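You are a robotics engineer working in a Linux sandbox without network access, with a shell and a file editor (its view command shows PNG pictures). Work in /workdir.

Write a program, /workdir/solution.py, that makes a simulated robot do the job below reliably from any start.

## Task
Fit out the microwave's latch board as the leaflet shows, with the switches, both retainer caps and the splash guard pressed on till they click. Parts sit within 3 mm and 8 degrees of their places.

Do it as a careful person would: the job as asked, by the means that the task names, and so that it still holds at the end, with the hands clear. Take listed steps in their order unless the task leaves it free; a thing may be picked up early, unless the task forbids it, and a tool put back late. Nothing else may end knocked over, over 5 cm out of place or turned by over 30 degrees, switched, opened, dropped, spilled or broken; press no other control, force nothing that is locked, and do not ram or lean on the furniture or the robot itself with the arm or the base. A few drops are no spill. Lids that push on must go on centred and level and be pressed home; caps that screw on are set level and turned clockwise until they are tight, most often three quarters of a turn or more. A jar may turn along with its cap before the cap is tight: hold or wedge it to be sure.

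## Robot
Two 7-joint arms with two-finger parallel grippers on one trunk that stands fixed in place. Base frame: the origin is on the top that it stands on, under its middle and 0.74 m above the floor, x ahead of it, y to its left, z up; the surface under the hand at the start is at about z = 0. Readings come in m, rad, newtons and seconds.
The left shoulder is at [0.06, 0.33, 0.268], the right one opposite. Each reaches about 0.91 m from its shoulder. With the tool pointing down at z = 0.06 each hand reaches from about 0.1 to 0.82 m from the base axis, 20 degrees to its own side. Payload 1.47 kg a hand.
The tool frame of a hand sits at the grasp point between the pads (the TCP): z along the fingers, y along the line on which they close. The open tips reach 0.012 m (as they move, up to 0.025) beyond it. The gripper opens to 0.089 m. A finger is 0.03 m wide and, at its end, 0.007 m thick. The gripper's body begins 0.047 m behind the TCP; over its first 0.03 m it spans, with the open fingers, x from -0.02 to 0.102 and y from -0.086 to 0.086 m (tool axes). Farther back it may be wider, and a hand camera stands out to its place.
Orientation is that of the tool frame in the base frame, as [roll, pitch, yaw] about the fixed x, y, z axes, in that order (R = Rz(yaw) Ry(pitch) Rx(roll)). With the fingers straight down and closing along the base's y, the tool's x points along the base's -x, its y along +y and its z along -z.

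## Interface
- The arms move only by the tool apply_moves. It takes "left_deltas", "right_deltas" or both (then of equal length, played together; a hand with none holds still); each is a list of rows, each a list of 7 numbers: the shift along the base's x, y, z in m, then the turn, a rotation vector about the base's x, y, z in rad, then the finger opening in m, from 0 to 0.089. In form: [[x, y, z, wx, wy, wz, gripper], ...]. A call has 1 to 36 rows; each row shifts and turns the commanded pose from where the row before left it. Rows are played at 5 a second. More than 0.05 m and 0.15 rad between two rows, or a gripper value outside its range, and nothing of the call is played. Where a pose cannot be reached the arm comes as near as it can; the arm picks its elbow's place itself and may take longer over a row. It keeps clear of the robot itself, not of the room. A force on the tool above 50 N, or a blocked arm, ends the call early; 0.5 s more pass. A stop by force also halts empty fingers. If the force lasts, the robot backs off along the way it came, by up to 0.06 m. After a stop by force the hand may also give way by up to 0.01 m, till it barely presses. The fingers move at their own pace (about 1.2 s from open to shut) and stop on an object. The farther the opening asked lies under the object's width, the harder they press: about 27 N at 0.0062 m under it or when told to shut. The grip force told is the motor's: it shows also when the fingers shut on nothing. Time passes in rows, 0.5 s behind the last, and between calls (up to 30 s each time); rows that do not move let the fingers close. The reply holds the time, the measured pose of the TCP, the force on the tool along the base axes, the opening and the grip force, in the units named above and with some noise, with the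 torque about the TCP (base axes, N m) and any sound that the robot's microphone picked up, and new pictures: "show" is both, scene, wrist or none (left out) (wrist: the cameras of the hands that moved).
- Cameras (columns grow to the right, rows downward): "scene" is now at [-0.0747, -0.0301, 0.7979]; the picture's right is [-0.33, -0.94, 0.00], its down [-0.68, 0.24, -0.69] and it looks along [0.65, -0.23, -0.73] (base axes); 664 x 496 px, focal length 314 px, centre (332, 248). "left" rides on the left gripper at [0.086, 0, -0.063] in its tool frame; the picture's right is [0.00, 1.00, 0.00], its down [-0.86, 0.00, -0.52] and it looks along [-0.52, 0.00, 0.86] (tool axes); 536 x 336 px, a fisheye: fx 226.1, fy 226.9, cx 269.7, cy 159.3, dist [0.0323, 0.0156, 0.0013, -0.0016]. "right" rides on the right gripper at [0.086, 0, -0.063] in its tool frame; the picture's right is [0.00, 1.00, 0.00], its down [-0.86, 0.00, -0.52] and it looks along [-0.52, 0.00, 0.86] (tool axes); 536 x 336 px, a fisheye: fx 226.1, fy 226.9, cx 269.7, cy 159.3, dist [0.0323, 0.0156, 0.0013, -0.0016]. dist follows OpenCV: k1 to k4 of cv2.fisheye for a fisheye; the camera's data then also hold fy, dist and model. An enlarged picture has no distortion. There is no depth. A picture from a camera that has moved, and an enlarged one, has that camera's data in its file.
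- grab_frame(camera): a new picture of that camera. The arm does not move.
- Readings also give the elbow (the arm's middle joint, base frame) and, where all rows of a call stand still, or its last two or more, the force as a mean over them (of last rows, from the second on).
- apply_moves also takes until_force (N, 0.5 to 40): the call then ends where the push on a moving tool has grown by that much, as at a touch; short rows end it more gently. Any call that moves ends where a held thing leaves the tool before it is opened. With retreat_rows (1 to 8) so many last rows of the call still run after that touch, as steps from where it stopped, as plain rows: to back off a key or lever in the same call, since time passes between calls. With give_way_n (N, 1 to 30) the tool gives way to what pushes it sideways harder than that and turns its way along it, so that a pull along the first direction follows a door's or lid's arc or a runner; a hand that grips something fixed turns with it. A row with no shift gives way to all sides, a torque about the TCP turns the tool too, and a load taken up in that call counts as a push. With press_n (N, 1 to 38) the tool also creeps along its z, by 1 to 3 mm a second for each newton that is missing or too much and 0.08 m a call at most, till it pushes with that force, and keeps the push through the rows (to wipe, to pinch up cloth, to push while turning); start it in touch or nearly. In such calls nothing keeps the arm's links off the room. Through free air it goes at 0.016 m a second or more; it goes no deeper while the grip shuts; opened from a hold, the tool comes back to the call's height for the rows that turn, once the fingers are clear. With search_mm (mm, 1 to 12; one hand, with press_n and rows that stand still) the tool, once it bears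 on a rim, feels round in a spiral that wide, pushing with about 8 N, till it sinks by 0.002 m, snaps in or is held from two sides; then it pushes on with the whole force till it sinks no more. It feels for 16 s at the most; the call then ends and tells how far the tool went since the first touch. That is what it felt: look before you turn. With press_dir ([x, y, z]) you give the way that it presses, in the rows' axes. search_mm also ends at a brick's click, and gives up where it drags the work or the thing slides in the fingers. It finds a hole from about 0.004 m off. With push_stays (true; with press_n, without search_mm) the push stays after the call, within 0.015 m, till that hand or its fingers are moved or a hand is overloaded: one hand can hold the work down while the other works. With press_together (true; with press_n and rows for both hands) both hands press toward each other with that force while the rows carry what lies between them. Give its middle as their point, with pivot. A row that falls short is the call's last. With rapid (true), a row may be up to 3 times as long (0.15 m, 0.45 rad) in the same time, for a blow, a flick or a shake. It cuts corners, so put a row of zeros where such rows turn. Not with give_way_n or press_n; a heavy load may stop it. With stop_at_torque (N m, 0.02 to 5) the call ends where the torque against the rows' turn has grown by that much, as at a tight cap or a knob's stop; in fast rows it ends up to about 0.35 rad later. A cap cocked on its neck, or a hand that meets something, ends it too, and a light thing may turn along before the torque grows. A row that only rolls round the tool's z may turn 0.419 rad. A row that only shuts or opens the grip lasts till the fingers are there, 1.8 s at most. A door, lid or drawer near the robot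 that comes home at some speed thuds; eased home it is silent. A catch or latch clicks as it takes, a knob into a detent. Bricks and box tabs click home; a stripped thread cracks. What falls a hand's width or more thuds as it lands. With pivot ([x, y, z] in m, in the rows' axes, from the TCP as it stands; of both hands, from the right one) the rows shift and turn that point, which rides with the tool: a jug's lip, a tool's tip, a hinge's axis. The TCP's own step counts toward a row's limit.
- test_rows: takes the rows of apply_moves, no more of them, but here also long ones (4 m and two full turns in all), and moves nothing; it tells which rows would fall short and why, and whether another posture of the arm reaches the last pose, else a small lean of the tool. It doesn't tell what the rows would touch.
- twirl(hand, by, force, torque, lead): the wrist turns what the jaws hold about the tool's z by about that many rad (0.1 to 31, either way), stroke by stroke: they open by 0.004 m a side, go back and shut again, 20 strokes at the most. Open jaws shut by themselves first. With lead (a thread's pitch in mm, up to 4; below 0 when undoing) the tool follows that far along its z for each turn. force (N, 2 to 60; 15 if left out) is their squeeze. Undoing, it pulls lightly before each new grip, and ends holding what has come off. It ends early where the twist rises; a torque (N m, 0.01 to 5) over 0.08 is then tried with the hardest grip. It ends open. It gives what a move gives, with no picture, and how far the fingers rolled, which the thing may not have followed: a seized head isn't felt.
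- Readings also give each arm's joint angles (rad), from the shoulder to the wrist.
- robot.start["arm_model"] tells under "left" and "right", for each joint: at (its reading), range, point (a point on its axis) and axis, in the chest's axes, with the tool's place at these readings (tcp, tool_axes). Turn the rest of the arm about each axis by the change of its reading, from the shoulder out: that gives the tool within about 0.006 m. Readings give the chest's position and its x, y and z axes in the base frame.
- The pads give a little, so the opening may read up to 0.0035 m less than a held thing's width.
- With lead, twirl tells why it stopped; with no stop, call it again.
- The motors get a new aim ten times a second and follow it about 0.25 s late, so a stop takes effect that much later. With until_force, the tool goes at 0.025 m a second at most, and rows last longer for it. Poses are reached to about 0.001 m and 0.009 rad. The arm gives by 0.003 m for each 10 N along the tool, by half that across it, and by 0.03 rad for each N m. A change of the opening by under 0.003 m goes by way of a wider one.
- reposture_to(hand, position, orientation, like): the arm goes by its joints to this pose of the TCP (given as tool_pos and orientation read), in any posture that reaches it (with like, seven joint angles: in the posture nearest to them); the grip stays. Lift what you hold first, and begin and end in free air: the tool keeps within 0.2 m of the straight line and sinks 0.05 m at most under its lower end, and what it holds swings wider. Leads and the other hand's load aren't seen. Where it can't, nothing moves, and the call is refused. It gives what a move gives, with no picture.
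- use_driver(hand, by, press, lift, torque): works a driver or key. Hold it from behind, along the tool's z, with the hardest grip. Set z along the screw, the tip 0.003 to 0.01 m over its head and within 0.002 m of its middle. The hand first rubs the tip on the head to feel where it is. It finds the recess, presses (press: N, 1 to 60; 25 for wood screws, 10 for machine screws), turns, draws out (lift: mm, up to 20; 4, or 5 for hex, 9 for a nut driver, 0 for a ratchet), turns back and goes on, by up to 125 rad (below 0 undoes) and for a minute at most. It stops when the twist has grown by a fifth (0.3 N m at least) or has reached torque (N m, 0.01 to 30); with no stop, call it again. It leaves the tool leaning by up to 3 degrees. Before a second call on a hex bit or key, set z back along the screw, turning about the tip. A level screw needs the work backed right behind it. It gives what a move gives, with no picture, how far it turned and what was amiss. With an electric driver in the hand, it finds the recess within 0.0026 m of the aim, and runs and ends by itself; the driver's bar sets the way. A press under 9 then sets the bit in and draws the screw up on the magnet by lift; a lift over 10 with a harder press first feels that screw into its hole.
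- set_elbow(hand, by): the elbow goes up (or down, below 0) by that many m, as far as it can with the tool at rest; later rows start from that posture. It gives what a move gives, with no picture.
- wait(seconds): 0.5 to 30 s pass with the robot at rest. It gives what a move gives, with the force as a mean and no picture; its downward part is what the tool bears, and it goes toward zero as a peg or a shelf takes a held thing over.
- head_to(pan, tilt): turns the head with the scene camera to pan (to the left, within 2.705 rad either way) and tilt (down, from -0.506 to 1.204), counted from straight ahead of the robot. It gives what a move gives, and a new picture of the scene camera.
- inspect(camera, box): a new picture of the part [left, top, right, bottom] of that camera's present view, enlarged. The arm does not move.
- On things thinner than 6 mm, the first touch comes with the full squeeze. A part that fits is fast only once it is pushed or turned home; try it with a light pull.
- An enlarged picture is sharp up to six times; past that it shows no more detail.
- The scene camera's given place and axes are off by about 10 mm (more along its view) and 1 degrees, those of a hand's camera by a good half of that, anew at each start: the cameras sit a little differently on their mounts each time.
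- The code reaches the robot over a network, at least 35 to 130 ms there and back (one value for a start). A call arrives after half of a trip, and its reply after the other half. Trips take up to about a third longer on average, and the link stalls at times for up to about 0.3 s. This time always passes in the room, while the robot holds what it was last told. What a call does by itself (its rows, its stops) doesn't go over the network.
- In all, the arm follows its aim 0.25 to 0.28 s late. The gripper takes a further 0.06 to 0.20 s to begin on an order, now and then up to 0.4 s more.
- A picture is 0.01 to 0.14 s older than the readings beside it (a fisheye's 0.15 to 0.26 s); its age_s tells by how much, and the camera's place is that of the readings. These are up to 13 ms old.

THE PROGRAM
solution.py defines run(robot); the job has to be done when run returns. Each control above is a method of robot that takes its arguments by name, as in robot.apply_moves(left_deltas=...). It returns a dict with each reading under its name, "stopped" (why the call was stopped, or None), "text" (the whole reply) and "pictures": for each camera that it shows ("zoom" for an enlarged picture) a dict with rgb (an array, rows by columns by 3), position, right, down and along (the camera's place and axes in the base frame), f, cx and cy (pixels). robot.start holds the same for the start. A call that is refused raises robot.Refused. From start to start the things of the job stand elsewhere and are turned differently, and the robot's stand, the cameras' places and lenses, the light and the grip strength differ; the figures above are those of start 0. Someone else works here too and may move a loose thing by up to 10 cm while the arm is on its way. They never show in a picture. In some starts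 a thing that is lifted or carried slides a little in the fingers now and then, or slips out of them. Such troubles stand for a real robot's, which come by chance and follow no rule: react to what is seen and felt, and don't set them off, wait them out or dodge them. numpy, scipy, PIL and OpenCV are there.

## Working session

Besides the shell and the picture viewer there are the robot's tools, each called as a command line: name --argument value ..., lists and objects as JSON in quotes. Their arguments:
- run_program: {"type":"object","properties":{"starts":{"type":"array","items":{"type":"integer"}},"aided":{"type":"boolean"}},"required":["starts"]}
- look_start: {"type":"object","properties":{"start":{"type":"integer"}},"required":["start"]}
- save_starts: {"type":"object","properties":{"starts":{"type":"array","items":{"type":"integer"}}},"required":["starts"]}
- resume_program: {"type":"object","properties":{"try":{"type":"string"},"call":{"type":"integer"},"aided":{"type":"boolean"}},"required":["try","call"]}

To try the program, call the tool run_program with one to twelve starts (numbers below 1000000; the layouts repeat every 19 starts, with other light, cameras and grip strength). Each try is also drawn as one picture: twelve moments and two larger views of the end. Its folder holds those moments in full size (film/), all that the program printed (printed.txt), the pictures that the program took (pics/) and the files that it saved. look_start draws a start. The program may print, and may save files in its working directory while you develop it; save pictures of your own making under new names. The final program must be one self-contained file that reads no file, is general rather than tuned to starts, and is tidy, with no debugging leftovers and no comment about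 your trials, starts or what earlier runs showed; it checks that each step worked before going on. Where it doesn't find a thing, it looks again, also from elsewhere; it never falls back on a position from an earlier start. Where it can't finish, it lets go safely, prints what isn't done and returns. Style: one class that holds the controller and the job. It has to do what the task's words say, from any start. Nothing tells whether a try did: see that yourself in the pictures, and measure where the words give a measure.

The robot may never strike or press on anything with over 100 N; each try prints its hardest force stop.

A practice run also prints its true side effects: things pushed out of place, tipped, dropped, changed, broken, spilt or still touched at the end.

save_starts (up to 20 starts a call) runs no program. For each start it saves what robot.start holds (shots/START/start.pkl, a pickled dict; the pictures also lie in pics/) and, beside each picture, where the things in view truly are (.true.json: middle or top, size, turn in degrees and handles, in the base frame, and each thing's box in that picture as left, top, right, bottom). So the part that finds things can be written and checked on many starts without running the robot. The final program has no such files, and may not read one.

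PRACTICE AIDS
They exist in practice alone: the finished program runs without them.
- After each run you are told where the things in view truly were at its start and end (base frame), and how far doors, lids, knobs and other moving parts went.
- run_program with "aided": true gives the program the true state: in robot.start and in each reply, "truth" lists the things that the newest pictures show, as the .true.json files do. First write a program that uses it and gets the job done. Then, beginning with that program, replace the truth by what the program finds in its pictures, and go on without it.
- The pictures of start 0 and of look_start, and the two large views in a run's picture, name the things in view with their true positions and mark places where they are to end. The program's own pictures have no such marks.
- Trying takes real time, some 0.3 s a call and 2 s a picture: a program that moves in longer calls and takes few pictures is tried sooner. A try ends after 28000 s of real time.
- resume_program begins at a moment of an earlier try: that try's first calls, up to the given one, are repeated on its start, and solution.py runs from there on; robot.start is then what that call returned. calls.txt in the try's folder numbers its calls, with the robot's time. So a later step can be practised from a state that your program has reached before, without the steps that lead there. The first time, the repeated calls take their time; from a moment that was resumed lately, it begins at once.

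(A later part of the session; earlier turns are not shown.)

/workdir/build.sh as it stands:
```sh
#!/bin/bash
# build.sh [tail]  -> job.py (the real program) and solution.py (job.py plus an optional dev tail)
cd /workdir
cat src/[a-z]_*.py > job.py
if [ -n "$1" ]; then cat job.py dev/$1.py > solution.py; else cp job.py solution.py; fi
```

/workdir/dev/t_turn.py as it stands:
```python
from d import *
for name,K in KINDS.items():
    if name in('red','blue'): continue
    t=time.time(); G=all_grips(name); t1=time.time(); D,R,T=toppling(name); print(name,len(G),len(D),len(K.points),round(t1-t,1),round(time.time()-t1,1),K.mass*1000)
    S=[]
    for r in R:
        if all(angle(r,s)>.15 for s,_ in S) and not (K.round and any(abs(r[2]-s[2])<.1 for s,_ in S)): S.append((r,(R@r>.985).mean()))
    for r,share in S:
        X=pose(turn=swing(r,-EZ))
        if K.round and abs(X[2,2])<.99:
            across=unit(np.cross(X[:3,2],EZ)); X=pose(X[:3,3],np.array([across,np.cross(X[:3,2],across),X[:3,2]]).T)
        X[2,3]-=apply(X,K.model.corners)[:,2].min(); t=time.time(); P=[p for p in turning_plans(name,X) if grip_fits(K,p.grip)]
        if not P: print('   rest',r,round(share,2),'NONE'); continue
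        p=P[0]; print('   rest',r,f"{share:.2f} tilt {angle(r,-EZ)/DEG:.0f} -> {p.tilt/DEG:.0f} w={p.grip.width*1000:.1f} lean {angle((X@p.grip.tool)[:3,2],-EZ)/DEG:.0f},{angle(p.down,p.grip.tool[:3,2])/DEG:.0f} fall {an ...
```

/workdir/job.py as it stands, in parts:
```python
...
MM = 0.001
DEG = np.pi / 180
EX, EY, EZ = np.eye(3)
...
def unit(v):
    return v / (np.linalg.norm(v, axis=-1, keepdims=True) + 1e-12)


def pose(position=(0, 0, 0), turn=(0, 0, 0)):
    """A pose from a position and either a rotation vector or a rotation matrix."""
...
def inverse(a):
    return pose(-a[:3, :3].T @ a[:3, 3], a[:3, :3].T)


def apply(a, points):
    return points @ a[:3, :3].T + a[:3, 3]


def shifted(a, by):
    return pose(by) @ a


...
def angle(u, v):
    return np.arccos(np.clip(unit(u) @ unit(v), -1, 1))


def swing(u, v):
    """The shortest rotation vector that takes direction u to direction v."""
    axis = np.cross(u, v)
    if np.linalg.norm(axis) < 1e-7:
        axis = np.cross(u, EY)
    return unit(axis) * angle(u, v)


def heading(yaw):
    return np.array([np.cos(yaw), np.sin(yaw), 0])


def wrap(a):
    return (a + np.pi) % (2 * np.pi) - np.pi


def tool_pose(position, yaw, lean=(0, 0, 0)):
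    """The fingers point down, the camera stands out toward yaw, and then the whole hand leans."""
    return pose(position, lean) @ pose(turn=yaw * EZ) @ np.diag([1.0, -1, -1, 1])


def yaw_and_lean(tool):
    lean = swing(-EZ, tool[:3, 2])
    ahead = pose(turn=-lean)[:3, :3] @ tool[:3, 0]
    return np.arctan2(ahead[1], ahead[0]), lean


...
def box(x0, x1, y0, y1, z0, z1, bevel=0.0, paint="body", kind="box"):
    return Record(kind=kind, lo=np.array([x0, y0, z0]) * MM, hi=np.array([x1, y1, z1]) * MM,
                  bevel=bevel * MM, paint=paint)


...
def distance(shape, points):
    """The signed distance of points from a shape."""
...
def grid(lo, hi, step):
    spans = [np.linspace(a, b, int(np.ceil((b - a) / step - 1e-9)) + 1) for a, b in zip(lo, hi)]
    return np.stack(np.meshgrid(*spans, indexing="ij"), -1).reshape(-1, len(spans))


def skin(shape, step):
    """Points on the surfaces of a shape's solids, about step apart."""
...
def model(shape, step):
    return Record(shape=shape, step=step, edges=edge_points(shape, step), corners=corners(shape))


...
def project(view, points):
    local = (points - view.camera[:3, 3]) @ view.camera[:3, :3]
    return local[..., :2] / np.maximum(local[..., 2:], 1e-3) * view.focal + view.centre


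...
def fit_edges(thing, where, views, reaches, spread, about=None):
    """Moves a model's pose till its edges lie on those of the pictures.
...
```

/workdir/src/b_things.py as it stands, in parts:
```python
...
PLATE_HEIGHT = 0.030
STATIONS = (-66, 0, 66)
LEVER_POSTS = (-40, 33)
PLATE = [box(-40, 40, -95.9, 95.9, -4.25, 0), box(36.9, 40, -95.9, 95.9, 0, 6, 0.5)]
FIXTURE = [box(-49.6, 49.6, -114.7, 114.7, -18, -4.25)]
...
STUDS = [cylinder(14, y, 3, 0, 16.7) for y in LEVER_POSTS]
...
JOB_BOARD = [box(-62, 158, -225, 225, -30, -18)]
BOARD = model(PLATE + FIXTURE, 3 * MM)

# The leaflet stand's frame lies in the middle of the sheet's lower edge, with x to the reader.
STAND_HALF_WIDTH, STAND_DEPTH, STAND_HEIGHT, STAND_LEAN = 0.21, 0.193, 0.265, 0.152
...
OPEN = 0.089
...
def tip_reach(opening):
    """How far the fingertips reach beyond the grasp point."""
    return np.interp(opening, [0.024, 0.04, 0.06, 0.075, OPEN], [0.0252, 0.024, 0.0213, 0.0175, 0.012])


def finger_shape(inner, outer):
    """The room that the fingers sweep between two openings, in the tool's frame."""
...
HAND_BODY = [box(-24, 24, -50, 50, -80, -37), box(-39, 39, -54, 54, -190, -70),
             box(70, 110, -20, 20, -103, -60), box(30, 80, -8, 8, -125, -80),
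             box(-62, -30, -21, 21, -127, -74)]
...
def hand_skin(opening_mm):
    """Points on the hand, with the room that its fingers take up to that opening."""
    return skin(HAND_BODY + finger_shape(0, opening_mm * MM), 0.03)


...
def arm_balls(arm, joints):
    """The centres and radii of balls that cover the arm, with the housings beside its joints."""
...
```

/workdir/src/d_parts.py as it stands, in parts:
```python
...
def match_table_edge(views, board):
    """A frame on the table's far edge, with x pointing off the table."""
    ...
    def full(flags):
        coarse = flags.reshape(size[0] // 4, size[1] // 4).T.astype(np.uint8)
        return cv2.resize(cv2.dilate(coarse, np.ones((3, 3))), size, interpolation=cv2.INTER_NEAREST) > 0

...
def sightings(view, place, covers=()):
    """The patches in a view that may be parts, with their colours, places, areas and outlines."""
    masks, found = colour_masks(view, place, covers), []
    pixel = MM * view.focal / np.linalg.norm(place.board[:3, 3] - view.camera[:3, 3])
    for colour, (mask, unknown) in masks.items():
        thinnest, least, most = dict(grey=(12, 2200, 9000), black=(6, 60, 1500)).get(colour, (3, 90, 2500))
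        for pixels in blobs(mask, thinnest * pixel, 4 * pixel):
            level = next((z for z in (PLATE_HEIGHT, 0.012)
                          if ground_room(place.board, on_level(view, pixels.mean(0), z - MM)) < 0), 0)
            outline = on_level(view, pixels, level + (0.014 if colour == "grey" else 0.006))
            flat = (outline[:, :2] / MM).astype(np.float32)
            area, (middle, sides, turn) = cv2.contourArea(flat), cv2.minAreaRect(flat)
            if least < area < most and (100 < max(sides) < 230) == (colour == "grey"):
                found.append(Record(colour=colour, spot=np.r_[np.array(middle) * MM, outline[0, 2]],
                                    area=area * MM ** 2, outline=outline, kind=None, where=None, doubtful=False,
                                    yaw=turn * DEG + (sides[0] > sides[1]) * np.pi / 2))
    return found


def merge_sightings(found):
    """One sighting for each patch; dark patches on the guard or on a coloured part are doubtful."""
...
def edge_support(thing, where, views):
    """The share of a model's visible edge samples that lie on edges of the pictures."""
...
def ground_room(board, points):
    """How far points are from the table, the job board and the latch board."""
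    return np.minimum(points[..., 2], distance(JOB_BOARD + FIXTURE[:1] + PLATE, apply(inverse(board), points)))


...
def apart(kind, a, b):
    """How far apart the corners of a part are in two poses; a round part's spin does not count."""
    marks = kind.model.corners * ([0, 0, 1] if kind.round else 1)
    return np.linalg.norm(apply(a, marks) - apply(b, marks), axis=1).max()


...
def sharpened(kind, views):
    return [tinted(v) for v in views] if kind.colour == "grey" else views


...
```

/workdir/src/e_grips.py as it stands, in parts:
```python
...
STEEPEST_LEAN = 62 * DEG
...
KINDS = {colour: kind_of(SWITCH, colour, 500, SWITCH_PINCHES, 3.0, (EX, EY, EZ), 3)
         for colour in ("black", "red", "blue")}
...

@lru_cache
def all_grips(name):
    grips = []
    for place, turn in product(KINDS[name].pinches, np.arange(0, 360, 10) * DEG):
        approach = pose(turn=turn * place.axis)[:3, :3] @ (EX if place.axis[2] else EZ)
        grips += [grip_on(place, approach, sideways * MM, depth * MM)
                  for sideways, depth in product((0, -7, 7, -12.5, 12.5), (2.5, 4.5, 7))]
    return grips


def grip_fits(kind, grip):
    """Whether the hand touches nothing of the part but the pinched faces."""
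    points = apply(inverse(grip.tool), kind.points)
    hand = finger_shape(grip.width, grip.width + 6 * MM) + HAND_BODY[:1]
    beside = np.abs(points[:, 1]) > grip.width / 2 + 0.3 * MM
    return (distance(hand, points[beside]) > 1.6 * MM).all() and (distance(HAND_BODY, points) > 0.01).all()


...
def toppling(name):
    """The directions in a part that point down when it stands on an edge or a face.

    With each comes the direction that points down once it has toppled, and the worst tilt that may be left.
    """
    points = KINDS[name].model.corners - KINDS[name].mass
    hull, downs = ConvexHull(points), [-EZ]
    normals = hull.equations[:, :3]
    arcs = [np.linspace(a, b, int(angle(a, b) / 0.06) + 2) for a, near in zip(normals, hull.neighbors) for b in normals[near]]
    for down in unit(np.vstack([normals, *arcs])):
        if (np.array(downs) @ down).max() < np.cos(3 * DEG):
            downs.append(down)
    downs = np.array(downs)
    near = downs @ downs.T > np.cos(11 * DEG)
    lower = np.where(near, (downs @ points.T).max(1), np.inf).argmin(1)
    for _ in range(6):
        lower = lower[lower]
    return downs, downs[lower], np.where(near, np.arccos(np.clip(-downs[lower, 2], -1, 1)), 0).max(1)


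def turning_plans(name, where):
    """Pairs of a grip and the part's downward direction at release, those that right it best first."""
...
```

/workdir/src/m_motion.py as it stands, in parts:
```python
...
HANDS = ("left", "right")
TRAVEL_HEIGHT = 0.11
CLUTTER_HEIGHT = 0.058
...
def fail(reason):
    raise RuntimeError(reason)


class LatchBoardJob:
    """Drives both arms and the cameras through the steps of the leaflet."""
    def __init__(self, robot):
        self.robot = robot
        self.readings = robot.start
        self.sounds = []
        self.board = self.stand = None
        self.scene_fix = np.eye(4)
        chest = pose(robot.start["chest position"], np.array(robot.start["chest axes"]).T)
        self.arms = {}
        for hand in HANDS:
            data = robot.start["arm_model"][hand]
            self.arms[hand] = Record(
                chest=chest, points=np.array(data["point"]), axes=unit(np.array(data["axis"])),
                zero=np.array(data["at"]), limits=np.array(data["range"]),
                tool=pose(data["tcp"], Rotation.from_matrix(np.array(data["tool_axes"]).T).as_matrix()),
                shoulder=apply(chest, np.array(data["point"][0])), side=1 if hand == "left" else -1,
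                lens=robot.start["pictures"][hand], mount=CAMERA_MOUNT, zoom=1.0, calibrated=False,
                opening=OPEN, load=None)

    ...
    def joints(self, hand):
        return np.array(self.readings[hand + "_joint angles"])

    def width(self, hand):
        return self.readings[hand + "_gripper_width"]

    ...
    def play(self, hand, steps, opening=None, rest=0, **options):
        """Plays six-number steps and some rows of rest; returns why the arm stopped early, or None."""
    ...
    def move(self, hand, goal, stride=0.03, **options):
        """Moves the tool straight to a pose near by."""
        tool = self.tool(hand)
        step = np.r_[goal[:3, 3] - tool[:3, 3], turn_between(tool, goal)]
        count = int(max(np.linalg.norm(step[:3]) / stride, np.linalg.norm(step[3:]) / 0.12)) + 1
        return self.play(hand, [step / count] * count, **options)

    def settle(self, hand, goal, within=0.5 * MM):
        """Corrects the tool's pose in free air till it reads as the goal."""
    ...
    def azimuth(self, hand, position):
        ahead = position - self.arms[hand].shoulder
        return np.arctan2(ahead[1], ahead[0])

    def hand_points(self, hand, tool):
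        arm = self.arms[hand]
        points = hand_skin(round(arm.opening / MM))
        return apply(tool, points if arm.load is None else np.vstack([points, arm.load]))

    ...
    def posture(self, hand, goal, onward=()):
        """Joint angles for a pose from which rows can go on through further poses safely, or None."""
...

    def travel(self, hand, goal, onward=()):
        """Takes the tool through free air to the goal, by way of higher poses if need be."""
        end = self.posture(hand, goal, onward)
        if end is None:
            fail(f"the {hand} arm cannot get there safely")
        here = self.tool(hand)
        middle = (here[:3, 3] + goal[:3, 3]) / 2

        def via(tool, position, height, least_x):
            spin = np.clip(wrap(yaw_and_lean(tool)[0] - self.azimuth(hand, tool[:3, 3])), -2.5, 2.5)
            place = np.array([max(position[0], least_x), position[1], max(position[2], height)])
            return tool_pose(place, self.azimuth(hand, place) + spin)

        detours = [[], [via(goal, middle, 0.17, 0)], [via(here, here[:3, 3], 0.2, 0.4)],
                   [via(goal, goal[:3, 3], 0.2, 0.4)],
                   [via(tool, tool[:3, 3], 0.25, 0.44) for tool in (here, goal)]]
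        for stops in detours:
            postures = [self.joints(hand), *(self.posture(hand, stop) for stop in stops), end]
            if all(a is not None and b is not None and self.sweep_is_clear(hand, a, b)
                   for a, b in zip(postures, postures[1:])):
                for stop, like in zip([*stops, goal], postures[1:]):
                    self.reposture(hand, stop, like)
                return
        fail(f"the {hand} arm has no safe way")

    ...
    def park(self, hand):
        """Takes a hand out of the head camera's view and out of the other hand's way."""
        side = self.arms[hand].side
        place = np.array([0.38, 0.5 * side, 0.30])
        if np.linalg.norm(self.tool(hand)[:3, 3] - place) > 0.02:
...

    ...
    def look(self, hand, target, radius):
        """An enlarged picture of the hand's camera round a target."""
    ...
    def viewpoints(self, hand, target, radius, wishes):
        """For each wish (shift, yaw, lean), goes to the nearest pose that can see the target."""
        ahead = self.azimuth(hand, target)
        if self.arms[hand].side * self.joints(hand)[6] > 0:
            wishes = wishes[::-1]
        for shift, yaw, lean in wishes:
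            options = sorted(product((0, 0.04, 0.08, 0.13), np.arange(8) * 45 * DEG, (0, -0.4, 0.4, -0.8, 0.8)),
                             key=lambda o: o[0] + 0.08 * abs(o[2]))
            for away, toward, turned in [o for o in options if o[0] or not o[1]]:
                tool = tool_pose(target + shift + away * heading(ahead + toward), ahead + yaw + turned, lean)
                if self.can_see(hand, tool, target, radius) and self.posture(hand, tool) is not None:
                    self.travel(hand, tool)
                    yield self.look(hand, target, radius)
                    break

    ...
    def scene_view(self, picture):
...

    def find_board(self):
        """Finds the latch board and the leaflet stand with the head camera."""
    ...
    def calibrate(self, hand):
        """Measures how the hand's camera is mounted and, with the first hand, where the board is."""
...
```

```bash
cd /workdir && python - <<'E'
p='src/e_grips.py'; s=open(p).read()
s=s.replace("    for down in unit(np.vstack([normals, *arcs])):","    for down in sorted(unit(np.vstack(arcs)), key=lambda way: (points @ way).max()):")
s=s.replace('''@lru_cache
def toppling(name):''','''@lru_cache
def hand_cover(width, gap):
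    """The hand's shape and points on it, with the fingers sweeping a gap on either side of a part."""
    shape = finger_shape(width, width + 2 * gap) + HAND_BODY
    return Record(shape=shape, points=np.vstack([skin(shape[:4], 3.5 * MM), skin(shape[4:], 0.02)]))


@lru_cache
def toppling(name):''')
open(p,'w').write(s)

p='src/b_things.py'; s=open(p).read()
s=s.replace("BOARD = model(PLATE + FIXTURE, 3 * MM)\n","BOARD = model(PLATE + FIXTURE, 3 * MM)\nSTUD_POINTS = skin(STUDS, 2 * MM)\n")
open(p,'w').write(s)

p='src/m_motion.py'; s=open(p).read()
s=s.replace("        self.board = self.stand = None\n","        self.board = self.stand = self.table_edge = self.scene = None\n        self.parts, self.mounted, self.false_spots, self.failed_grips = [], [], [], []\n")
s=s.replace("opening=OPEN, load=None)","opening=OPEN, load=None)")
s=s.replace('''        points = hand_skin(round(arm.opening / MM))
        return apply(tool, points if arm.load is None else np.vstack([points, arm.load]))''','''        points = hand_skin(round(max(arm.opening, self.width(hand)) / MM / 4 + 0.5) * 4)
        if arm.load is not None:
            points = np.vstack([points, apply(arm.load.where, arm.load.kind.model.corners)])
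        return apply(tool, points)''')
s=s.replace('''        here = self.tool(hand)
        middle = (here''','''        self.rise(hand)
        here = self.tool(hand)
        middle = (here''')
s=s.replace('''    def travel(self, hand, goal, onward=()):''','''    def rise(self, hand):
        """Lifts a hand that is down among the things straight up out of them."""
        lack = CLUTTER_HEIGHT - self.hand_points(hand, self.tool(hand))[:, 2].min()
        if lack > 3 * MM:
            stopped = self.move(hand, shifted(self.tool(hand), (lack + 5 * MM) * EZ), stride=0.012)
            if stopped:
                fail(f"the {hand} hand could not be lifted: {stopped}")

    def set_opening(self, hand, opening):
        """Moves the fingers and waits till they are there."""
        if abs(self.arms[hand].opening - min(opening, OPEN)) > 0.1 * MM:
            self.play(hand, [], opening, rest=2)

    def travel(self, hand, goal, onward=()):''')
s=s.replace('''        ahead = self.azimuth(hand, target)
        if self.arms[hand].side''','''        self.set_opening(hand, OPEN)
        ahead = self.azimuth(hand, target)
        if self.arms[hand].side''')
open(p,'w').write(s)
E
cat > src/n_find.py <<'E'

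    def prepare(self):
        """Finds the board, the stand and the table's edge, and calibrates all three cameras on the board."""
        self.find_board()
        self.hands = sorted(HANDS, key=lambda h: np.linalg.norm(self.arms[h].shoulder - self.board[:3, 3]))
        for hand in self.hands:
            self.free_way(hand)
            self.calibrate(hand)
        self.free_way()
        views = self.head_views()
        seen = fit_edges(model(PLATE + FIXTURE[:1] + JOB_BOARD, 4 * MM), self.board, views,
                         np.array([8, 6, 4, 3, 2, 1.5]) * MM, [0.005] * 3 + [0.02] * 3)
        correction = self.board @ inverse(seen)
        self.scene_fix = correction @ self.scene_fix
        for view in views:
            view.camera = correction @ view.camera
        self.table_edge = match_table_edge(views, self.board)

    # ------------------------------------------------------------ finding the parts

    def free_way(self, hand=None):
        """Parks every hand but this one."""
        for other in HANDS:
            if other != hand:
                self.park(other)

    def head_views(self):
        """Two enlarged pictures of the head camera that cover the work place."""
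        whole, views = self.scene_view(self.scene), []
        for low, high in ((-0.44, 0.03), (-0.03, 0.44)):
            pixels = project(whole, apply(self.board, grid([-0.16, low, -PLATE_HEIGHT], [0.26, high, 0], 1)))
            window = np.clip(np.r_[pixels.min(0), pixels.max(0)], 0, whole.image.shape[1::-1] * 2)
            reply = self.robot.inspect(camera="scene", box=window.astype(int).tolist())
            views.append(self.scene_view(reply["pictures"]["zoom"]))
        return views

    def covers(self):
        return [(KINDS[name].bounds, where) for name, where in self.mounted]

    def arm_covers(self):
        covers = []
        for hand, arm in self.arms.items():
            balls = zip(*arm_balls(arm, self.joints(hand)))
            covers += [([box(*np.ravel([(c - r) / MM, (c + r) / MM], "F")) for c, r in balls], pose()),
                       ([box(-70, 115, -100, 100, -200, 25)], self.tool(hand))]
        return covers

    def add_sightings(self, views, covers):
        """Notes what the views show of loose parts that are not known yet."""
        for new in merge_sightings([s for view in views for s in sightings(view, self, covers)]):
            x, y, _ = apply(inverse(self.board), new.spot)
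            known = any(old.colour == new.colour and np.linalg.norm(old.spot - new.spot) < np.sqrt(old.area)
                        for old in self.parts)
            if x > -0.2 and abs(y) < 0.5 and not known and self.names_for(new):
                new.doubtful |= any(np.linalg.norm(new.spot - spot) < 0.006 for spot in self.false_spots)
                self.parts.append(new)

    def survey(self):
        """Takes stock of the loose parts with the head camera."""
        self.free_way()
        self.parts = []
        self.add_sightings(self.head_views(), self.covers() + self.arm_covers())

    def names_for(self, part):
        """The kinds of part, of those still loose, that a sighting could be."""
        loose = [name for name, _ in STEPS[len(self.mounted):]]
        return [name for name in KINDS if name in loose and KINDS[name].colour == part.colour]

    def hands_for(self, spot):
        """The hands that can reach down to a spot, the one nearest to the board first."""
        above, down = (np.array([spot[0], spot[1], z]) for z in (TRAVEL_HEIGHT, 0.04))
        able = [hand for hand in self.hands for yaw in [self.azimuth(hand, spot)]
                if self.posture(hand, tool_pose(above, yaw), [tool_pose(down, yaw)]) is not None]
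        return able or [min(HANDS, key=lambda hand: np.linalg.norm(self.arms[hand].shoulder - spot))]

    def locate(self, part):
        """Measures the kind and the pose of a sighted part from close by. A false sighting is struck off."""
        hand, names = self.hands_for(part.spot)[0], self.names_for(part)
        self.free_way(hand)
        radius, ahead = max(KINDS[name].size for name in names) / 2 + 0.018, self.azimuth(hand, part.spot)
        across = (part.yaw - ahead) % np.pi - np.pi / 2
        rounds = [(0.0, (-2.1, 0.0, 2.1)), (0.04, sorted(wrap(across + np.array([0, 0.5, np.pi]))))]
        views, merit, lead = [], 0, 0
        for out, yaws in rounds:
            if merit < 0.66 or lead < 0.03:
                wishes = [((TRAVEL_HEIGHT - part.spot[2]) * EZ + out * heading(ahead + yaw), yaw, 0 * EZ) for yaw in yaws]
                views += self.viewpoints(hand, part.spot, radius, wishes)
                where, merit, lead, name = max(((*search_pose(KINDS[n], views, self, part.spot, self.covers()), n)
                                                for n in names), key=lambda fit: fit[1])
                if merit < 0.3:
                    break
        if merit < 0.5:
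            self.false_spots.append(part.spot)
            self.parts = [p for p in self.parts if p is not part]
        else:
            part.name, part.where, part.doubtful = name, where, False
            part.spot = apply(where, KINDS[name].middle[:3, 3])

    def wide_views(self):
        """Looks over the work place with the hand cameras, one stretch after another."""
        for x, y in ((0.0, 0.0), (0.13, 0.17), (0.13, -0.17), (0.08, 0.38), (0.08, -0.38), (-0.1, 0.33), (-0.1, -0.33)):
            target = apply(self.board, np.array([x, y, -0.02]))
            hand = self.hands_for(target)[0]
            self.free_way(hand)
            for view in self.viewpoints(hand, target, 0.2, [(0.19 * EZ, yaw, 0 * EZ) for yaw in (0.0, 1.6)]):
                yield view

    def find(self, name):
        """A loose part of this kind, located; where the head camera shows none, the hands look for it."""
        kind, more = KINDS[name], self.wide_views()
        while True:
            found = [p for p in self.parts if p.name == name]
            unsure = [p for p in self.parts if p.name is None and p.colour == kind.colour]
            if found:
                return found[0]
            if unsure:
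                self.locate(min(unsure, key=lambda p: p.doubtful + abs(np.log(p.area / kind.area))))
            else:
                self.add_sightings([next(more, None) or fail("it is nowhere to be seen")], self.covers())
E
cat > src/o_handle.py <<'E'

    # ------------------------------------------------------------ planning

    def obstacles(self, around, but=None):
        """Points on the things near a spot, each with the room that it is to be given."""
        things = [(apply(self.board, STUD_POINTS), 0.8 * MM)]
        things += [(apply(where, KINDS[name].points), 0.5 * MM) for name, where in self.mounted]
        for part in self.parts:
            if part.name is None:
                outline = part.outline[::len(part.outline) // 40 + 1]
                things.append((np.vstack([outline + z * EZ for z in (0, 0.01)]), 0.014))
            elif part is not but:
                things.append((apply(part.where, KINDS[part.name].points), 1.2 * MM))
        points = np.vstack([np.column_stack([p, np.full(len(p), room)]) for p, room in things])
        return points[np.linalg.norm(points[:, :3] - around, axis=1) < 0.24]

    def is_clear(self, tool, cover, obstacles):
        """Whether the hand keeps off the ground and off the obstacles."""
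        if ground_room(self.board, apply(tool, cover.points)).min() < 0.7 * MM:
            return False
        points = apply(inverse(tool), obstacles[:, :3])
        near = (np.abs(points[:, :2]) < 0.125).all(1) & (points[:, 2] < 0.042)
        return (distance(cover.shape, points[near]) > obstacles[near, 3]).all()

    def way_to(self, at, width, obstacles, kind, where):
        """How a hand gets down to a part, or away from it: the poses, and the gap beside each finger."""
        near = at @ pose(-0.018 * EZ)
        own = np.column_stack([apply(where, kind.points), np.zeros(len(kind.points))])
        for gap in (5 * MM, 2.5 * MM):
            cover = hand_cover(width, gap)
            if (all(self.is_clear(at @ pose(-back * EZ), cover, obstacles) for back in (0, 0.009))
                    and all(self.is_clear(shifted(near, up * EZ), cover, np.vstack([obstacles, own]))
                            for up in (0, 0.012, 0.03))):
                lowest = min(apply(near, cover.points)[:, 2].min(), own[:, 2].min() + near[2, 3] - at[2, 3])
                hover = shifted(near, max(CLUTTER_HEIGHT + 5 * MM - lowest, 0.017) * EZ)
                return Record(at=at, near=near, hover=hover, opening=width + 2 * gap)
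        return None

    def can_go(self, hand, way):
        return self.posture(hand, way.hover, [way.near, way.at]) is not None

    def way_to_grip(self, part, grip, obstacles):
        kind, at = KINDS[part.name], part.where @ grip.tool
        tried = any(np.linalg.norm(at[:3, 3] - old[:3, 3]) < 0.006 and abs(at[:3, 1] @ old[:3, 1]) > 0.95
                    and at[:3, 2] @ old[:3, 2] > 0.97 for old in self.failed_grips)
        if tried or angle(at[:3, 2], -EZ) > STEEPEST_LEAN:
            return None
        return self.way_to(at, grip.width, obstacles, kind, part.where)

    def mounting_plan(self, part, place):
        """A hand, a grip and the ways to take a part straight to its place, or None."""
        kind, goal = KINDS[part.name], self.board @ pose(np.array(place) * MM)
        here, there = self.obstacles(part.spot, part), self.obstacles(goal[:3, 3], part)
        picks = [(grip, self.way_to_grip(part, grip, here)) for grip in kind.mounting]
        picks = sorted((pick for pick in picks if pick[1]), key=lambda pick: -pick[1].opening)
        for hand, (grip, pick) in product(self.hands, picks):
            if self.can_go(hand, pick):
                for seat in self.seats(kind, goal, grip):
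                    put = self.way_to(seat @ grip.tool, grip.width, there, kind, seat)
                    if put and self.can_go(hand, put):
                        return Record(hand=hand, grip=grip, pick=pick, put=put, goal=seat)
        return None

    @staticmethod
    def seats(kind, goal, grip):
        """The poses in which a part may go on; a round one is turned so that the fingers close along x."""
        spin = np.arctan2(grip.tool[1, 1], grip.tool[0, 1])
        return [goal @ pose(turn=(turn - spin) * EZ) for turn in (0, np.pi)] if kind.round else [goal]

    def free_spots(self, part):
        """Spots on the job board and on the table, away from the other parts, the handiest first."""
        spots = apply(self.board, grid([-0.035, -0.33, 0], [0.135, 0.33, 0], 0.035))
        others = np.vstack([self.board[:3, 3], *(p.outline if p.name is None else apply(p.where, KINDS[p.name].points)
                                                 for p in self.parts if p is not part)])
        room = np.linalg.norm((spots[:, None] - others)[..., :2], axis=2).min(1)
        handy = (self.board[:3, 3] + 0.09 * self.board[:3, 0] + 0.1 * self.arms[self.hands[0]].side * self.board[:3, 1])
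        spots[:, 2] = [max(z for z in (0, 0.012) if ground_room(self.board, s * [1, 1, 0] + (z - MM) * EZ) < 0) for s in spots]
        order = np.argsort(np.linalg.norm(spots - handy, axis=1) - 4 * np.minimum(room, 0.075))
        return [spots[k] for k in order if room[k] > 0.04]

    def stands_free(self, kind, where, level, obstacles):
        """Whether a part has level ground under it, with room to topple and to be gripped again."""
        flat = apply(where, kind.points[::len(kind.points) // 60]) * [1, 1, 0]
        ring = np.vstack([flat + 0.017 * heading(a) for a in np.arange(8) * 45 * DEG]) + level * EZ
        if ground_room(self.board, ring - MM * EZ).max() > 0 or ground_room(self.board, ring + MM * EZ).min() < 0:
            return False
        gaps = np.linalg.norm(flat[:, None, :2] - obstacles[::3, :2], axis=2) - obstacles[::3, 3]
        return apply(inverse(self.table_edge), flat)[:, 0].max() < -0.05 and gaps.min(initial=1) > 0.025

    def way_to_lay(self, hand, part, grip, down):
        """The way to lay a part down at a free spot, with this direction of it pointing down, or None."""
        kind = KINDS[part.name]
        held = pose(turn=swing(down, -EZ))
        held = pose(-apply(held, kind.middle[:3, 3]) * [1, 1, 0] - apply(held, kind.model.corners)[:, 2].min() * EZ) @ held
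        facing, trials = yaw_and_lean(held @ grip.tool)[0], 0
        for spot in self.free_spots(part):
            obstacles = self.obstacles(spot, part)
            for turn in np.array([0, 1, -1, 2, -2, 3, -3, 4, -4, 5, -5, 6]) * 30 * DEG:
                where = pose(spot, (self.azimuth(hand, spot) + turn - facing) * EZ) @ held
                if self.stands_free(kind, where, spot[2], obstacles):
                    way = self.way_to(where @ grip.tool, grip.width, obstacles, kind, where)
                    if way and self.can_go(hand, way) and self.hands[0] in self.hands_for(spot):
                        return way
                    trials += 1
                    if trials > 80:
                        return None
        return None

    def turning_plan(self, part):
        """A hand, a grip and the ways to lay a part down at a free spot, as upright as it can get, or None."""
        kind, obstacles, trials = KINDS[part.name], self.obstacles(part.spot, part), 0
        for turning in turning_plans(part.name, part.where):
            pick = self.way_to_grip(part, turning.grip, obstacles)
            hands = [hand for hand in self.hands if pick and self.can_go(hand, pick)]
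            for hand in hands if hands and grip_fits(kind, turning.grip) else ():
                put = self.way_to_lay(hand, part, turning.grip, turning.down)
                if put:
                    return Record(hand=hand, grip=turning.grip, pick=pick, put=put)
                trials += 1
                if trials > 12:
                    return None
        return None

    # ------------------------------------------------------------ picking and laying down

    def check_hold(self, hand):
        """Raises unless the fingers stand as wide as the part that they should hold."""
        load = self.arms[hand].load
        if not -4.5 * MM < self.width(hand) - load.width < 2.5 * MM:
            fail("it is not between the fingers")

    def look_at_load(self, hand, guess):
        """The held part's pose in the tool's frame as the hand's camera shows it, and how well that fits."""
        kind, tool = self.arms[hand].load.kind, self.tool(hand)
        about = tool @ pose(apply(guess, kind.middle[:3, 3]))
        views = sharpened(kind, [self.look(hand, about[:3, 3], min(kind.size / 2 + 0.012, 0.06))])
        fits = [fit_edges(kind.model, shifted(tool @ guess, slide * tool[:3, 0]), views, np.array([1.5, 1, 0.6, 0.4]) * MM,
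                          [3 * MM, 0.5 * MM, 0.02 * MM, 0.003, 0.05, 0.01], about)
                for slide in np.arange(-6, 7, 2) * MM]
        support, where = max(((edge_support(kind.model, fit, views), fit) for fit in fits), key=lambda fit: fit[0])
        return inverse(tool) @ where, support

    def pick(self, part, plan):
        """Grips a located part and lifts it; raises if it is not there or not held."""
        hand, kind, way = plan.hand, KINDS[part.name], plan.pick
        self.free_way(hand)
        self.travel(hand, way.hover, [way.near, way.at])
        self.set_opening(hand, way.opening)
        self.move(hand, way.near, until_force=4)
        self.settle(hand, way.near, 0.8 * MM)
        stopped = self.move(hand, way.at, stride=0.004, until_force=3)
        if stopped and np.linalg.norm(self.tool(hand)[:3, 3] - way.at[:3, 3]) > 2 * MM:
            self.failed_grips.append(way.at)
            self.move(hand, way.near)
            fail("something is in the fingers' way")
        if stopped:
            self.play(hand, [np.r_[0.8 * MM * EZ, 0, 0, 0]])
        self.play(hand, [], plan.grip.width - 8 * MM, rest=3)
        seen, wanted = inverse(self.tool(hand)) @ part.where, inverse(plan.grip.tool)
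        pinched = apply(seen, apply(plan.grip.tool, tip_reach(plan.grip.width) * EZ))
        held = shifted(wanted, (pinched - tip_reach(plan.grip.width) * EZ) * [1, 0, 1])
        self.arms[hand].load = Record(kind=kind, part=part, grip=plan.grip, width=plan.grip.width, where=held)
        self.check_hold(hand)
        self.arms[hand].load.seen, self.arms[hand].load.support = self.look_at_load(hand, held)
        self.rise(hand)
        self.check_hold(hand)

    def release(self, hand, way):
        """Opens the fingers by the way's gap and draws them off the part."""
        self.set_opening(hand, min(way.opening, self.arms[hand].load.width + 6 * MM))
        self.arms[hand].load = None
        self.move(hand, self.tool(hand) @ pose(-0.018 * EZ), stride=0.006)
        self.rise(hand)

    def lay_down(self, hand, way):
        """Lowers the held part till it touches the ground, and lets go."""
        self.travel(hand, way.hover, [way.near, way.at])
        self.check_hold(hand)
        self.move(hand, shifted(way.at, -3 * MM * EZ), stride=0.004, until_force=2)
        self.release(hand, way)

    def let_go(self):
        """After a mishap: lays down what a hand still holds, and lifts both hands clear."""
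        for hand, arm in self.arms.items():
            if arm.load is not None:
                load = arm.load
                low = self.hand_points(hand, self.tool(hand))[:, 2].min() < 0.02
                way = None
                if self.width(hand) > arm.opening + 2 * MM and not low:
                    way = self.way_to_lay(hand, load.part, load.grip, -inverse(self.tool(hand) @ load.where)[:3, 2])
                if way:
                    self.lay_down(hand, way)
                else:
                    self.move(hand, shifted(self.tool(hand), -0.2 * EZ * (self.width(hand) > arm.opening + 2 * MM)), until_force=2)
                    self.release(hand, Record(opening=OPEN))
            self.rise(hand)
E
cat > src/p_mount.py <<'E'

    # ------------------------------------------------------------ putting the parts on

    def put_on(self, plan):
        hand, goal = plan.hand, plan.goal
        load, up = self.arms[hand].load, self.board[:3, 2]
        self.travel(hand, plan.put.hover, [plan.put.near, plan.put.at])
        self.check_hold(hand)
        seen, support = self.look_at_load(hand, load.seen)
        if apart(load.kind, seen, load.seen) > 1.0 * MM or support < 0.6 * load.support:
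            fail("it has slid in the fingers")
        seat = goal @ inverse(load.where)
        self.insert(hand, seat, up)
        self.release(hand, plan.put)

    def insert(self, hand, seat, up):
        kind = self.arms[hand].load.kind
        above = shifted(seat, (kind.entry + 3 * MM) * up)
        self.move(hand, above, until_force=4)
        self.settle(hand, above, 0.3 * MM)
        self.sounds.clear()
        self.move(hand, shifted(seat, -2 * MM * up), stride=0.002, until_force=4)
        if kind.snaps and not self.sounds:
            self.play(hand, [], rest=8, press_n=16)

    def is_in_place(self, hand, name, goal):
        kind = KINDS[name]
        target = apply(goal, kind.middle[:3, 3])
        wishes = [((TRAVEL_HEIGHT - target[2]) * EZ, yaw, 0 * EZ) for yaw in (-1.2, 0.0, 1.2)]
        views = sharpened(kind, list(self.viewpoints(hand, target, kind.size / 2 + 0.012, wishes)))
        where = fit_edges(kind.model, goal, views, np.array([2.5, 1.5, 1, 0.6]) * MM, [3 * MM] * 3 + [0.1] * 3, goal @ kind.middle)
        support = edge_support(kind.model, where, views)
        return support > 0.4 and apart(kind, where, goal) < 2.5 * MM

    def try_step(self, name, place):
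        """One go at a step: puts the part on, or else lays it or a neighbour down where it is handier."""
        self.survey()
        part = self.find(name)
        plan = self.mounting_plan(part, place)
        while plan is None:
            near = [p for p in self.parts if p.name is None and np.linalg.norm(p.outline - part.spot, axis=1).min() < 0.12]
            if not near:
                break
            self.locate(min(near, key=lambda p: np.linalg.norm(p.outline - part.spot, axis=1).min()))
            plan = self.mounting_plan(part, place)
        if plan:
            self.pick(part, plan)
            self.put_on(plan)
            return self.is_in_place(plan.hand, name, plan.goal)
        for mover in sorted((p for p in self.parts if p.name), key=lambda p: np.linalg.norm(p.spot - part.spot)):
            plan = self.turning_plan(mover)
            if plan:
                self.pick(mover, plan)
                self.lay_down(plan.hand, plan.put)
                return False
        self.failed_grips.clear()
        fail("there is no way to grip it")

    def do_step(self, name, place):
        for _ in range(10):
            try:
                self.let_go()
                if self.try_step(name, place):
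                    self.mounted.append((name, self.board @ pose(np.array(place) * MM)))
                    return
            except RuntimeError as trouble:
                print(f"{name}: {trouble}")
        fail("too many tries")

    def run(self):
        try:
            self.prepare()
            for name, place in STEPS:
                self.do_step(name, place)
        except RuntimeError as trouble:
            print(f"Stopped: {trouble}")
        self.let_go()
        self.free_way()
        print("Not done:", [name for name, _ in STEPS[len(self.mounted):]])


def run(robot):
    LatchBoardJob(robot).run()
E
python - <<'E'
p='/workdir/src/e_grips.py'; s=open(p).read()
s=s.replace('''

@lru_cache
def all_grips(name):''','''
for _n, _e, _s in (("black", 7.5, 1), ("red", 7.5, 1), ("blue", 7.5, 1), ("yellow", 16.7, 0), ("green", 16.7, 0), ("cap", 7, 1), ("guard", 11.5, 1)):
    KINDS[_n].entry, KINDS[_n].snaps = _e * MM, _s

# The leaflet's steps: each part and the place of its frame on the latch board, in millimetres.
STEPS = [(name, (-15.1, y - 4.25, 0)) for name, y in zip(("black", "red", "blue"), STATIONS)]
STEPS += [(name, (14, y, 0)) for name, y in zip(("yellow", "green"), LEVER_POSTS)]
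STEPS += [("cap", (14, y, 10.5)) for y in LEVER_POSTS] + [("guard", (-17.15, 0, 0))]


@lru_cache
def all_grips(name):''')
open(p,'w').write(s)
p='/workdir/src/d_parts.py'; s=open(p).read()
s=s.replace("kind=None, where=None","name=None, where=None")
open(p,'w').write(s)
E
cat > dev/trace.py <<'E'


def run(robot):
    import sys; sys.path.insert(0,'/workdir/dev')
    import tracer
    tracer.run(robot, globals())
E
cat > dev/tracer.py <<'E'
"dev harness: traces the job's methods, saves views and state"
import sys,time,pickle,traceback,types,os,copy,numpy as np,cv2
np.set_printoptions(precision=1,suppress=True,linewidth=200)
class Wrap:
    def __init__(s,r): s.r=r; s.start=r.start; s.Refused=r.Refused; s.n=0; s.pics=0; s.truth={}; s.log=[]; s.tr=0; s.loud=False
    def __getattr__(s,name):
        f=getattr(s.r,name)
        def call(**k):
            t=time.time(); s.n+=1; o=f(**k); s.tr+=time.time()-t; s.pics+=len(o.get('pictures',{}))
            if o.get('truth'): s.truth=o['truth']
            h=k.get('hand') or ('left' if 'left_deltas' in k else 'right' if 'right_deltas' in k else None)
            if h and (s.loud or o.get('heard') or o.get('stopped')):
                rows=np.array(k.get(h+'_deltas',np.zeros((1,7)))); opt={a:b for a,b in k.items() if a not in(h+'_deltas','hand','position','orientation','like')}
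                p=np.array(o[h+'_tool_pos']); 
                print(f"      #{s.n} {name[:5]} {h[0]} n={len(rows)} d={rows[:,:3].sum(0)*1000} g={rows[-1,6]*1000:.1f} {opt or ''} -> p={p*1000} F={np.array(o[h+'_ft_force'])} w={o[h+'_gripper_width']*1000:.1f}/{o[h+'_gripper_force']} {o.get('heard') or ''} {str(o.get('stopped') or '')[:110]}")
            s.log.append((name,k,{a:b for a,b in o.items() if a!='pictures'}))
            return o
        return call
def setup(robot,G,state=None):
    r=Wrap(robot); J=G['LatchBoardJob']; Rot=G['Rotation']; t0=time.time(); MM=.001
    def show(X): return np.r_[X[:3,3]*1000,Rot.from_matrix(X[:3,:3]).as_euler('xyz',degrees=True)].round(1)
    def P(*a): print(f"[{r.n:3d} {time.time()-t0:4.0f}s]",*a,flush=True)
    if state is None: j=J(r)
    else:
        j=J.__new__(J); j.__dict__.update(state); j.robot=r; j.readings=robot.start
    os.makedirs('views',exist_ok=True); last=[]
    def keep(tag,views,**k):
        V=[types.SimpleNamespace(**{**vars(v),'image':np.clip(v.image[...,:3],0,255).astype('f2')}) for v in views]
        pickle.dump(dict(views=V,board=j.board,stand=j.stand,table_edge=j.table_edge,mounted=j.mounted,truth=r.truth,**k),open(f'views/{r.n:04d}_{tag}.pkl','wb'))
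    def save(tag,**k): pickle.dump(dict(state={a:b for a,b in j.__dict__.items() if a!='robot' and not callable(b)},**k),open(f'state_{r.n:04d}_{tag}.pkl','wb'))
    def hook(name,after=None,before=None):
        f=getattr(j,name,None)
        if f is None: return
        def g(*a,**k):
            n=len(last); t=time.time()
            if before: before(*a,**k)
            o=f(*a,**k)
            if after: after(o,last[n:],time.time()-t,*a,**k)
            return o
        setattr(j,name,g)
    inb=lambda X: show(G['inverse'](j.board)@X); inbp=lambda p:(G['apply'](G['inverse'](j.board),p)*1000).round()
    hook('look',lambda o,V,dt,*a,**k:last.append(o))
    hook('head_views',lambda o,V,dt:last.extend(o))
    fm=G['fit_mount']
    def fit_mount(*a):
        o=fm(*a); P('mount',len(a[0]),show(G['inverse'](G['CAMERA_MOUNT'])@o[0]),f'zoom {o[1]:.4f} miss {o[3]:.2f} board',show(o[2])); return o
    G['fit_mount']=fit_mount
    sp=G['search_pose']
    def search_pose(kind,views,*a):
        o=sp(kind,views,*a); P('  search',[n for n,k in G['KINDS'].items() if k is kind][0],len(views),'none' if o[0] is None else f'{inb(o[0])} merit {o[1]:.2f} lead {o[2]:.2f}'); return o
    G['search_pose']=search_pose
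    def sv(o,V,dt):
        P('survey',' '.join(f"{p.colour}{'?'*int(p.doubtful)}{inbp(p.spot)[:2].astype(int).tolist()}/{p.area*1e6:.0f}".replace(' ','') for p in j.parts)); keep('survey',V)
    hook('survey',sv)
    hook('locate',lambda o,V,dt,p:keep('locate',V,part=p))
    def pl(tag):
        def f(o,V,dt,part,*a):
            if not o: return P(tag,part.name,'NONE',f'{dt:.1f}s')
            P(tag,part.name,o.hand,f'w={o.grip.width*1000:.1f} open={o.pick.opening*1000:.1f} pick',inb(o.pick.at)[:3],f"lean {G['angle'](o.pick.at[:3,2],-G['EZ'])*57.3:.0f} put",inb(o.put.at)[:3],f"lean {G['angle'](o.put.at[:3,2],-G['EZ'])*57.3:.0f} {dt:.1f}s")
        return f
    hook('mounting_plan',pl('mplan')); hook('turning_plan',pl('tplan'))
    def ll(o,V,dt,hand,*a):
        L=j.arms[hand].load; P('  load',L.part.name,'w',round(j.width(hand)*1000,1),'held',show(L.where)[:3],'seen-held',show(G['inverse'](L.where)@o[0]),f'support {o[1]:.2f}'); keep('load',V,name=L.part.name,held=L.where,seen=o[0])
    hook('look_at_load',ll)
    def loud(on):
        def f(*a,**k): r.loud=on
        return f
    hook('insert',None,lambda *a:(save('insert',args=a),loud(True)(),P('insert seat',show(a[1]))))
    hook('release',loud(False))
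    hook('is_in_place',lambda o,V,dt,hand,name,goal:(P('in place',name,o),keep('check',V,name=name,goal=goal)))
    hook('do_step',None,lambda *a:(P('=====',a[0]),save('step'),last.clear()))
    return j,r,P,show
def run(robot,G):
    j,r,P,show=setup(robot,G)
    try: j.run()
    except Exception: traceback.print_exc(file=sys.stdout)
    pickle.dump(r.log,open('log.pkl','wb'))
    P('end; pictures',r.pics,'robot time',round(r.tr),'t',j.readings['t'])
E
./build.sh trace && python -c "import job" && cd dev && python t_turn.py | grep -A9 guard
```

```text
guard 5400 370 2070 0.4 0.1 [-1.26  0.   13.71]
   rest [-0. -0. -1.] 0.23 tilt 0 -> 0 w=27.2 lean 0,0 fall 0 side 0.00 weak 0.00 n=293 t=2.2
   rest [-0.77 -0.    0.64] 0.11 tilt 130 -> 0 w=2.7 lean 40,57 fall 33 side 0.84 weak 0.11 n=38 t=0.7
   rest [ 0.74 -0.    0.67] 0.09 tilt 132 -> 130 w=1.6 lean 48,23 fall 27 side 0.39 weak 0.05 n=64 t=1.0
   rest [-1.  0.  0.] 0.14 tilt 90 -> 0 w=50.0 lean 10,59 fall 21 side 0.00 weak 0.10 n=58 t=1.2
   rest [ 0.82  0.   -0.58] 0.14 tilt 55 -> 0 w=50.0 lean 25,21 fall 9 side 0.00 weak 0.22 n=49 t=1.2
   rest [-0.  0.  1.] 0.19 tilt 180 -> 0 w=1.6 lean 60,60 fall 60 side 0.00 weak 0.10 n=282 t=1.5
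   rest [1. 0. 0.] 0.11 tilt 90 -> 0 w=50.0 lean 20,57 fall 13 side 0.00 weak 0.22 n=14 t=0.9
```

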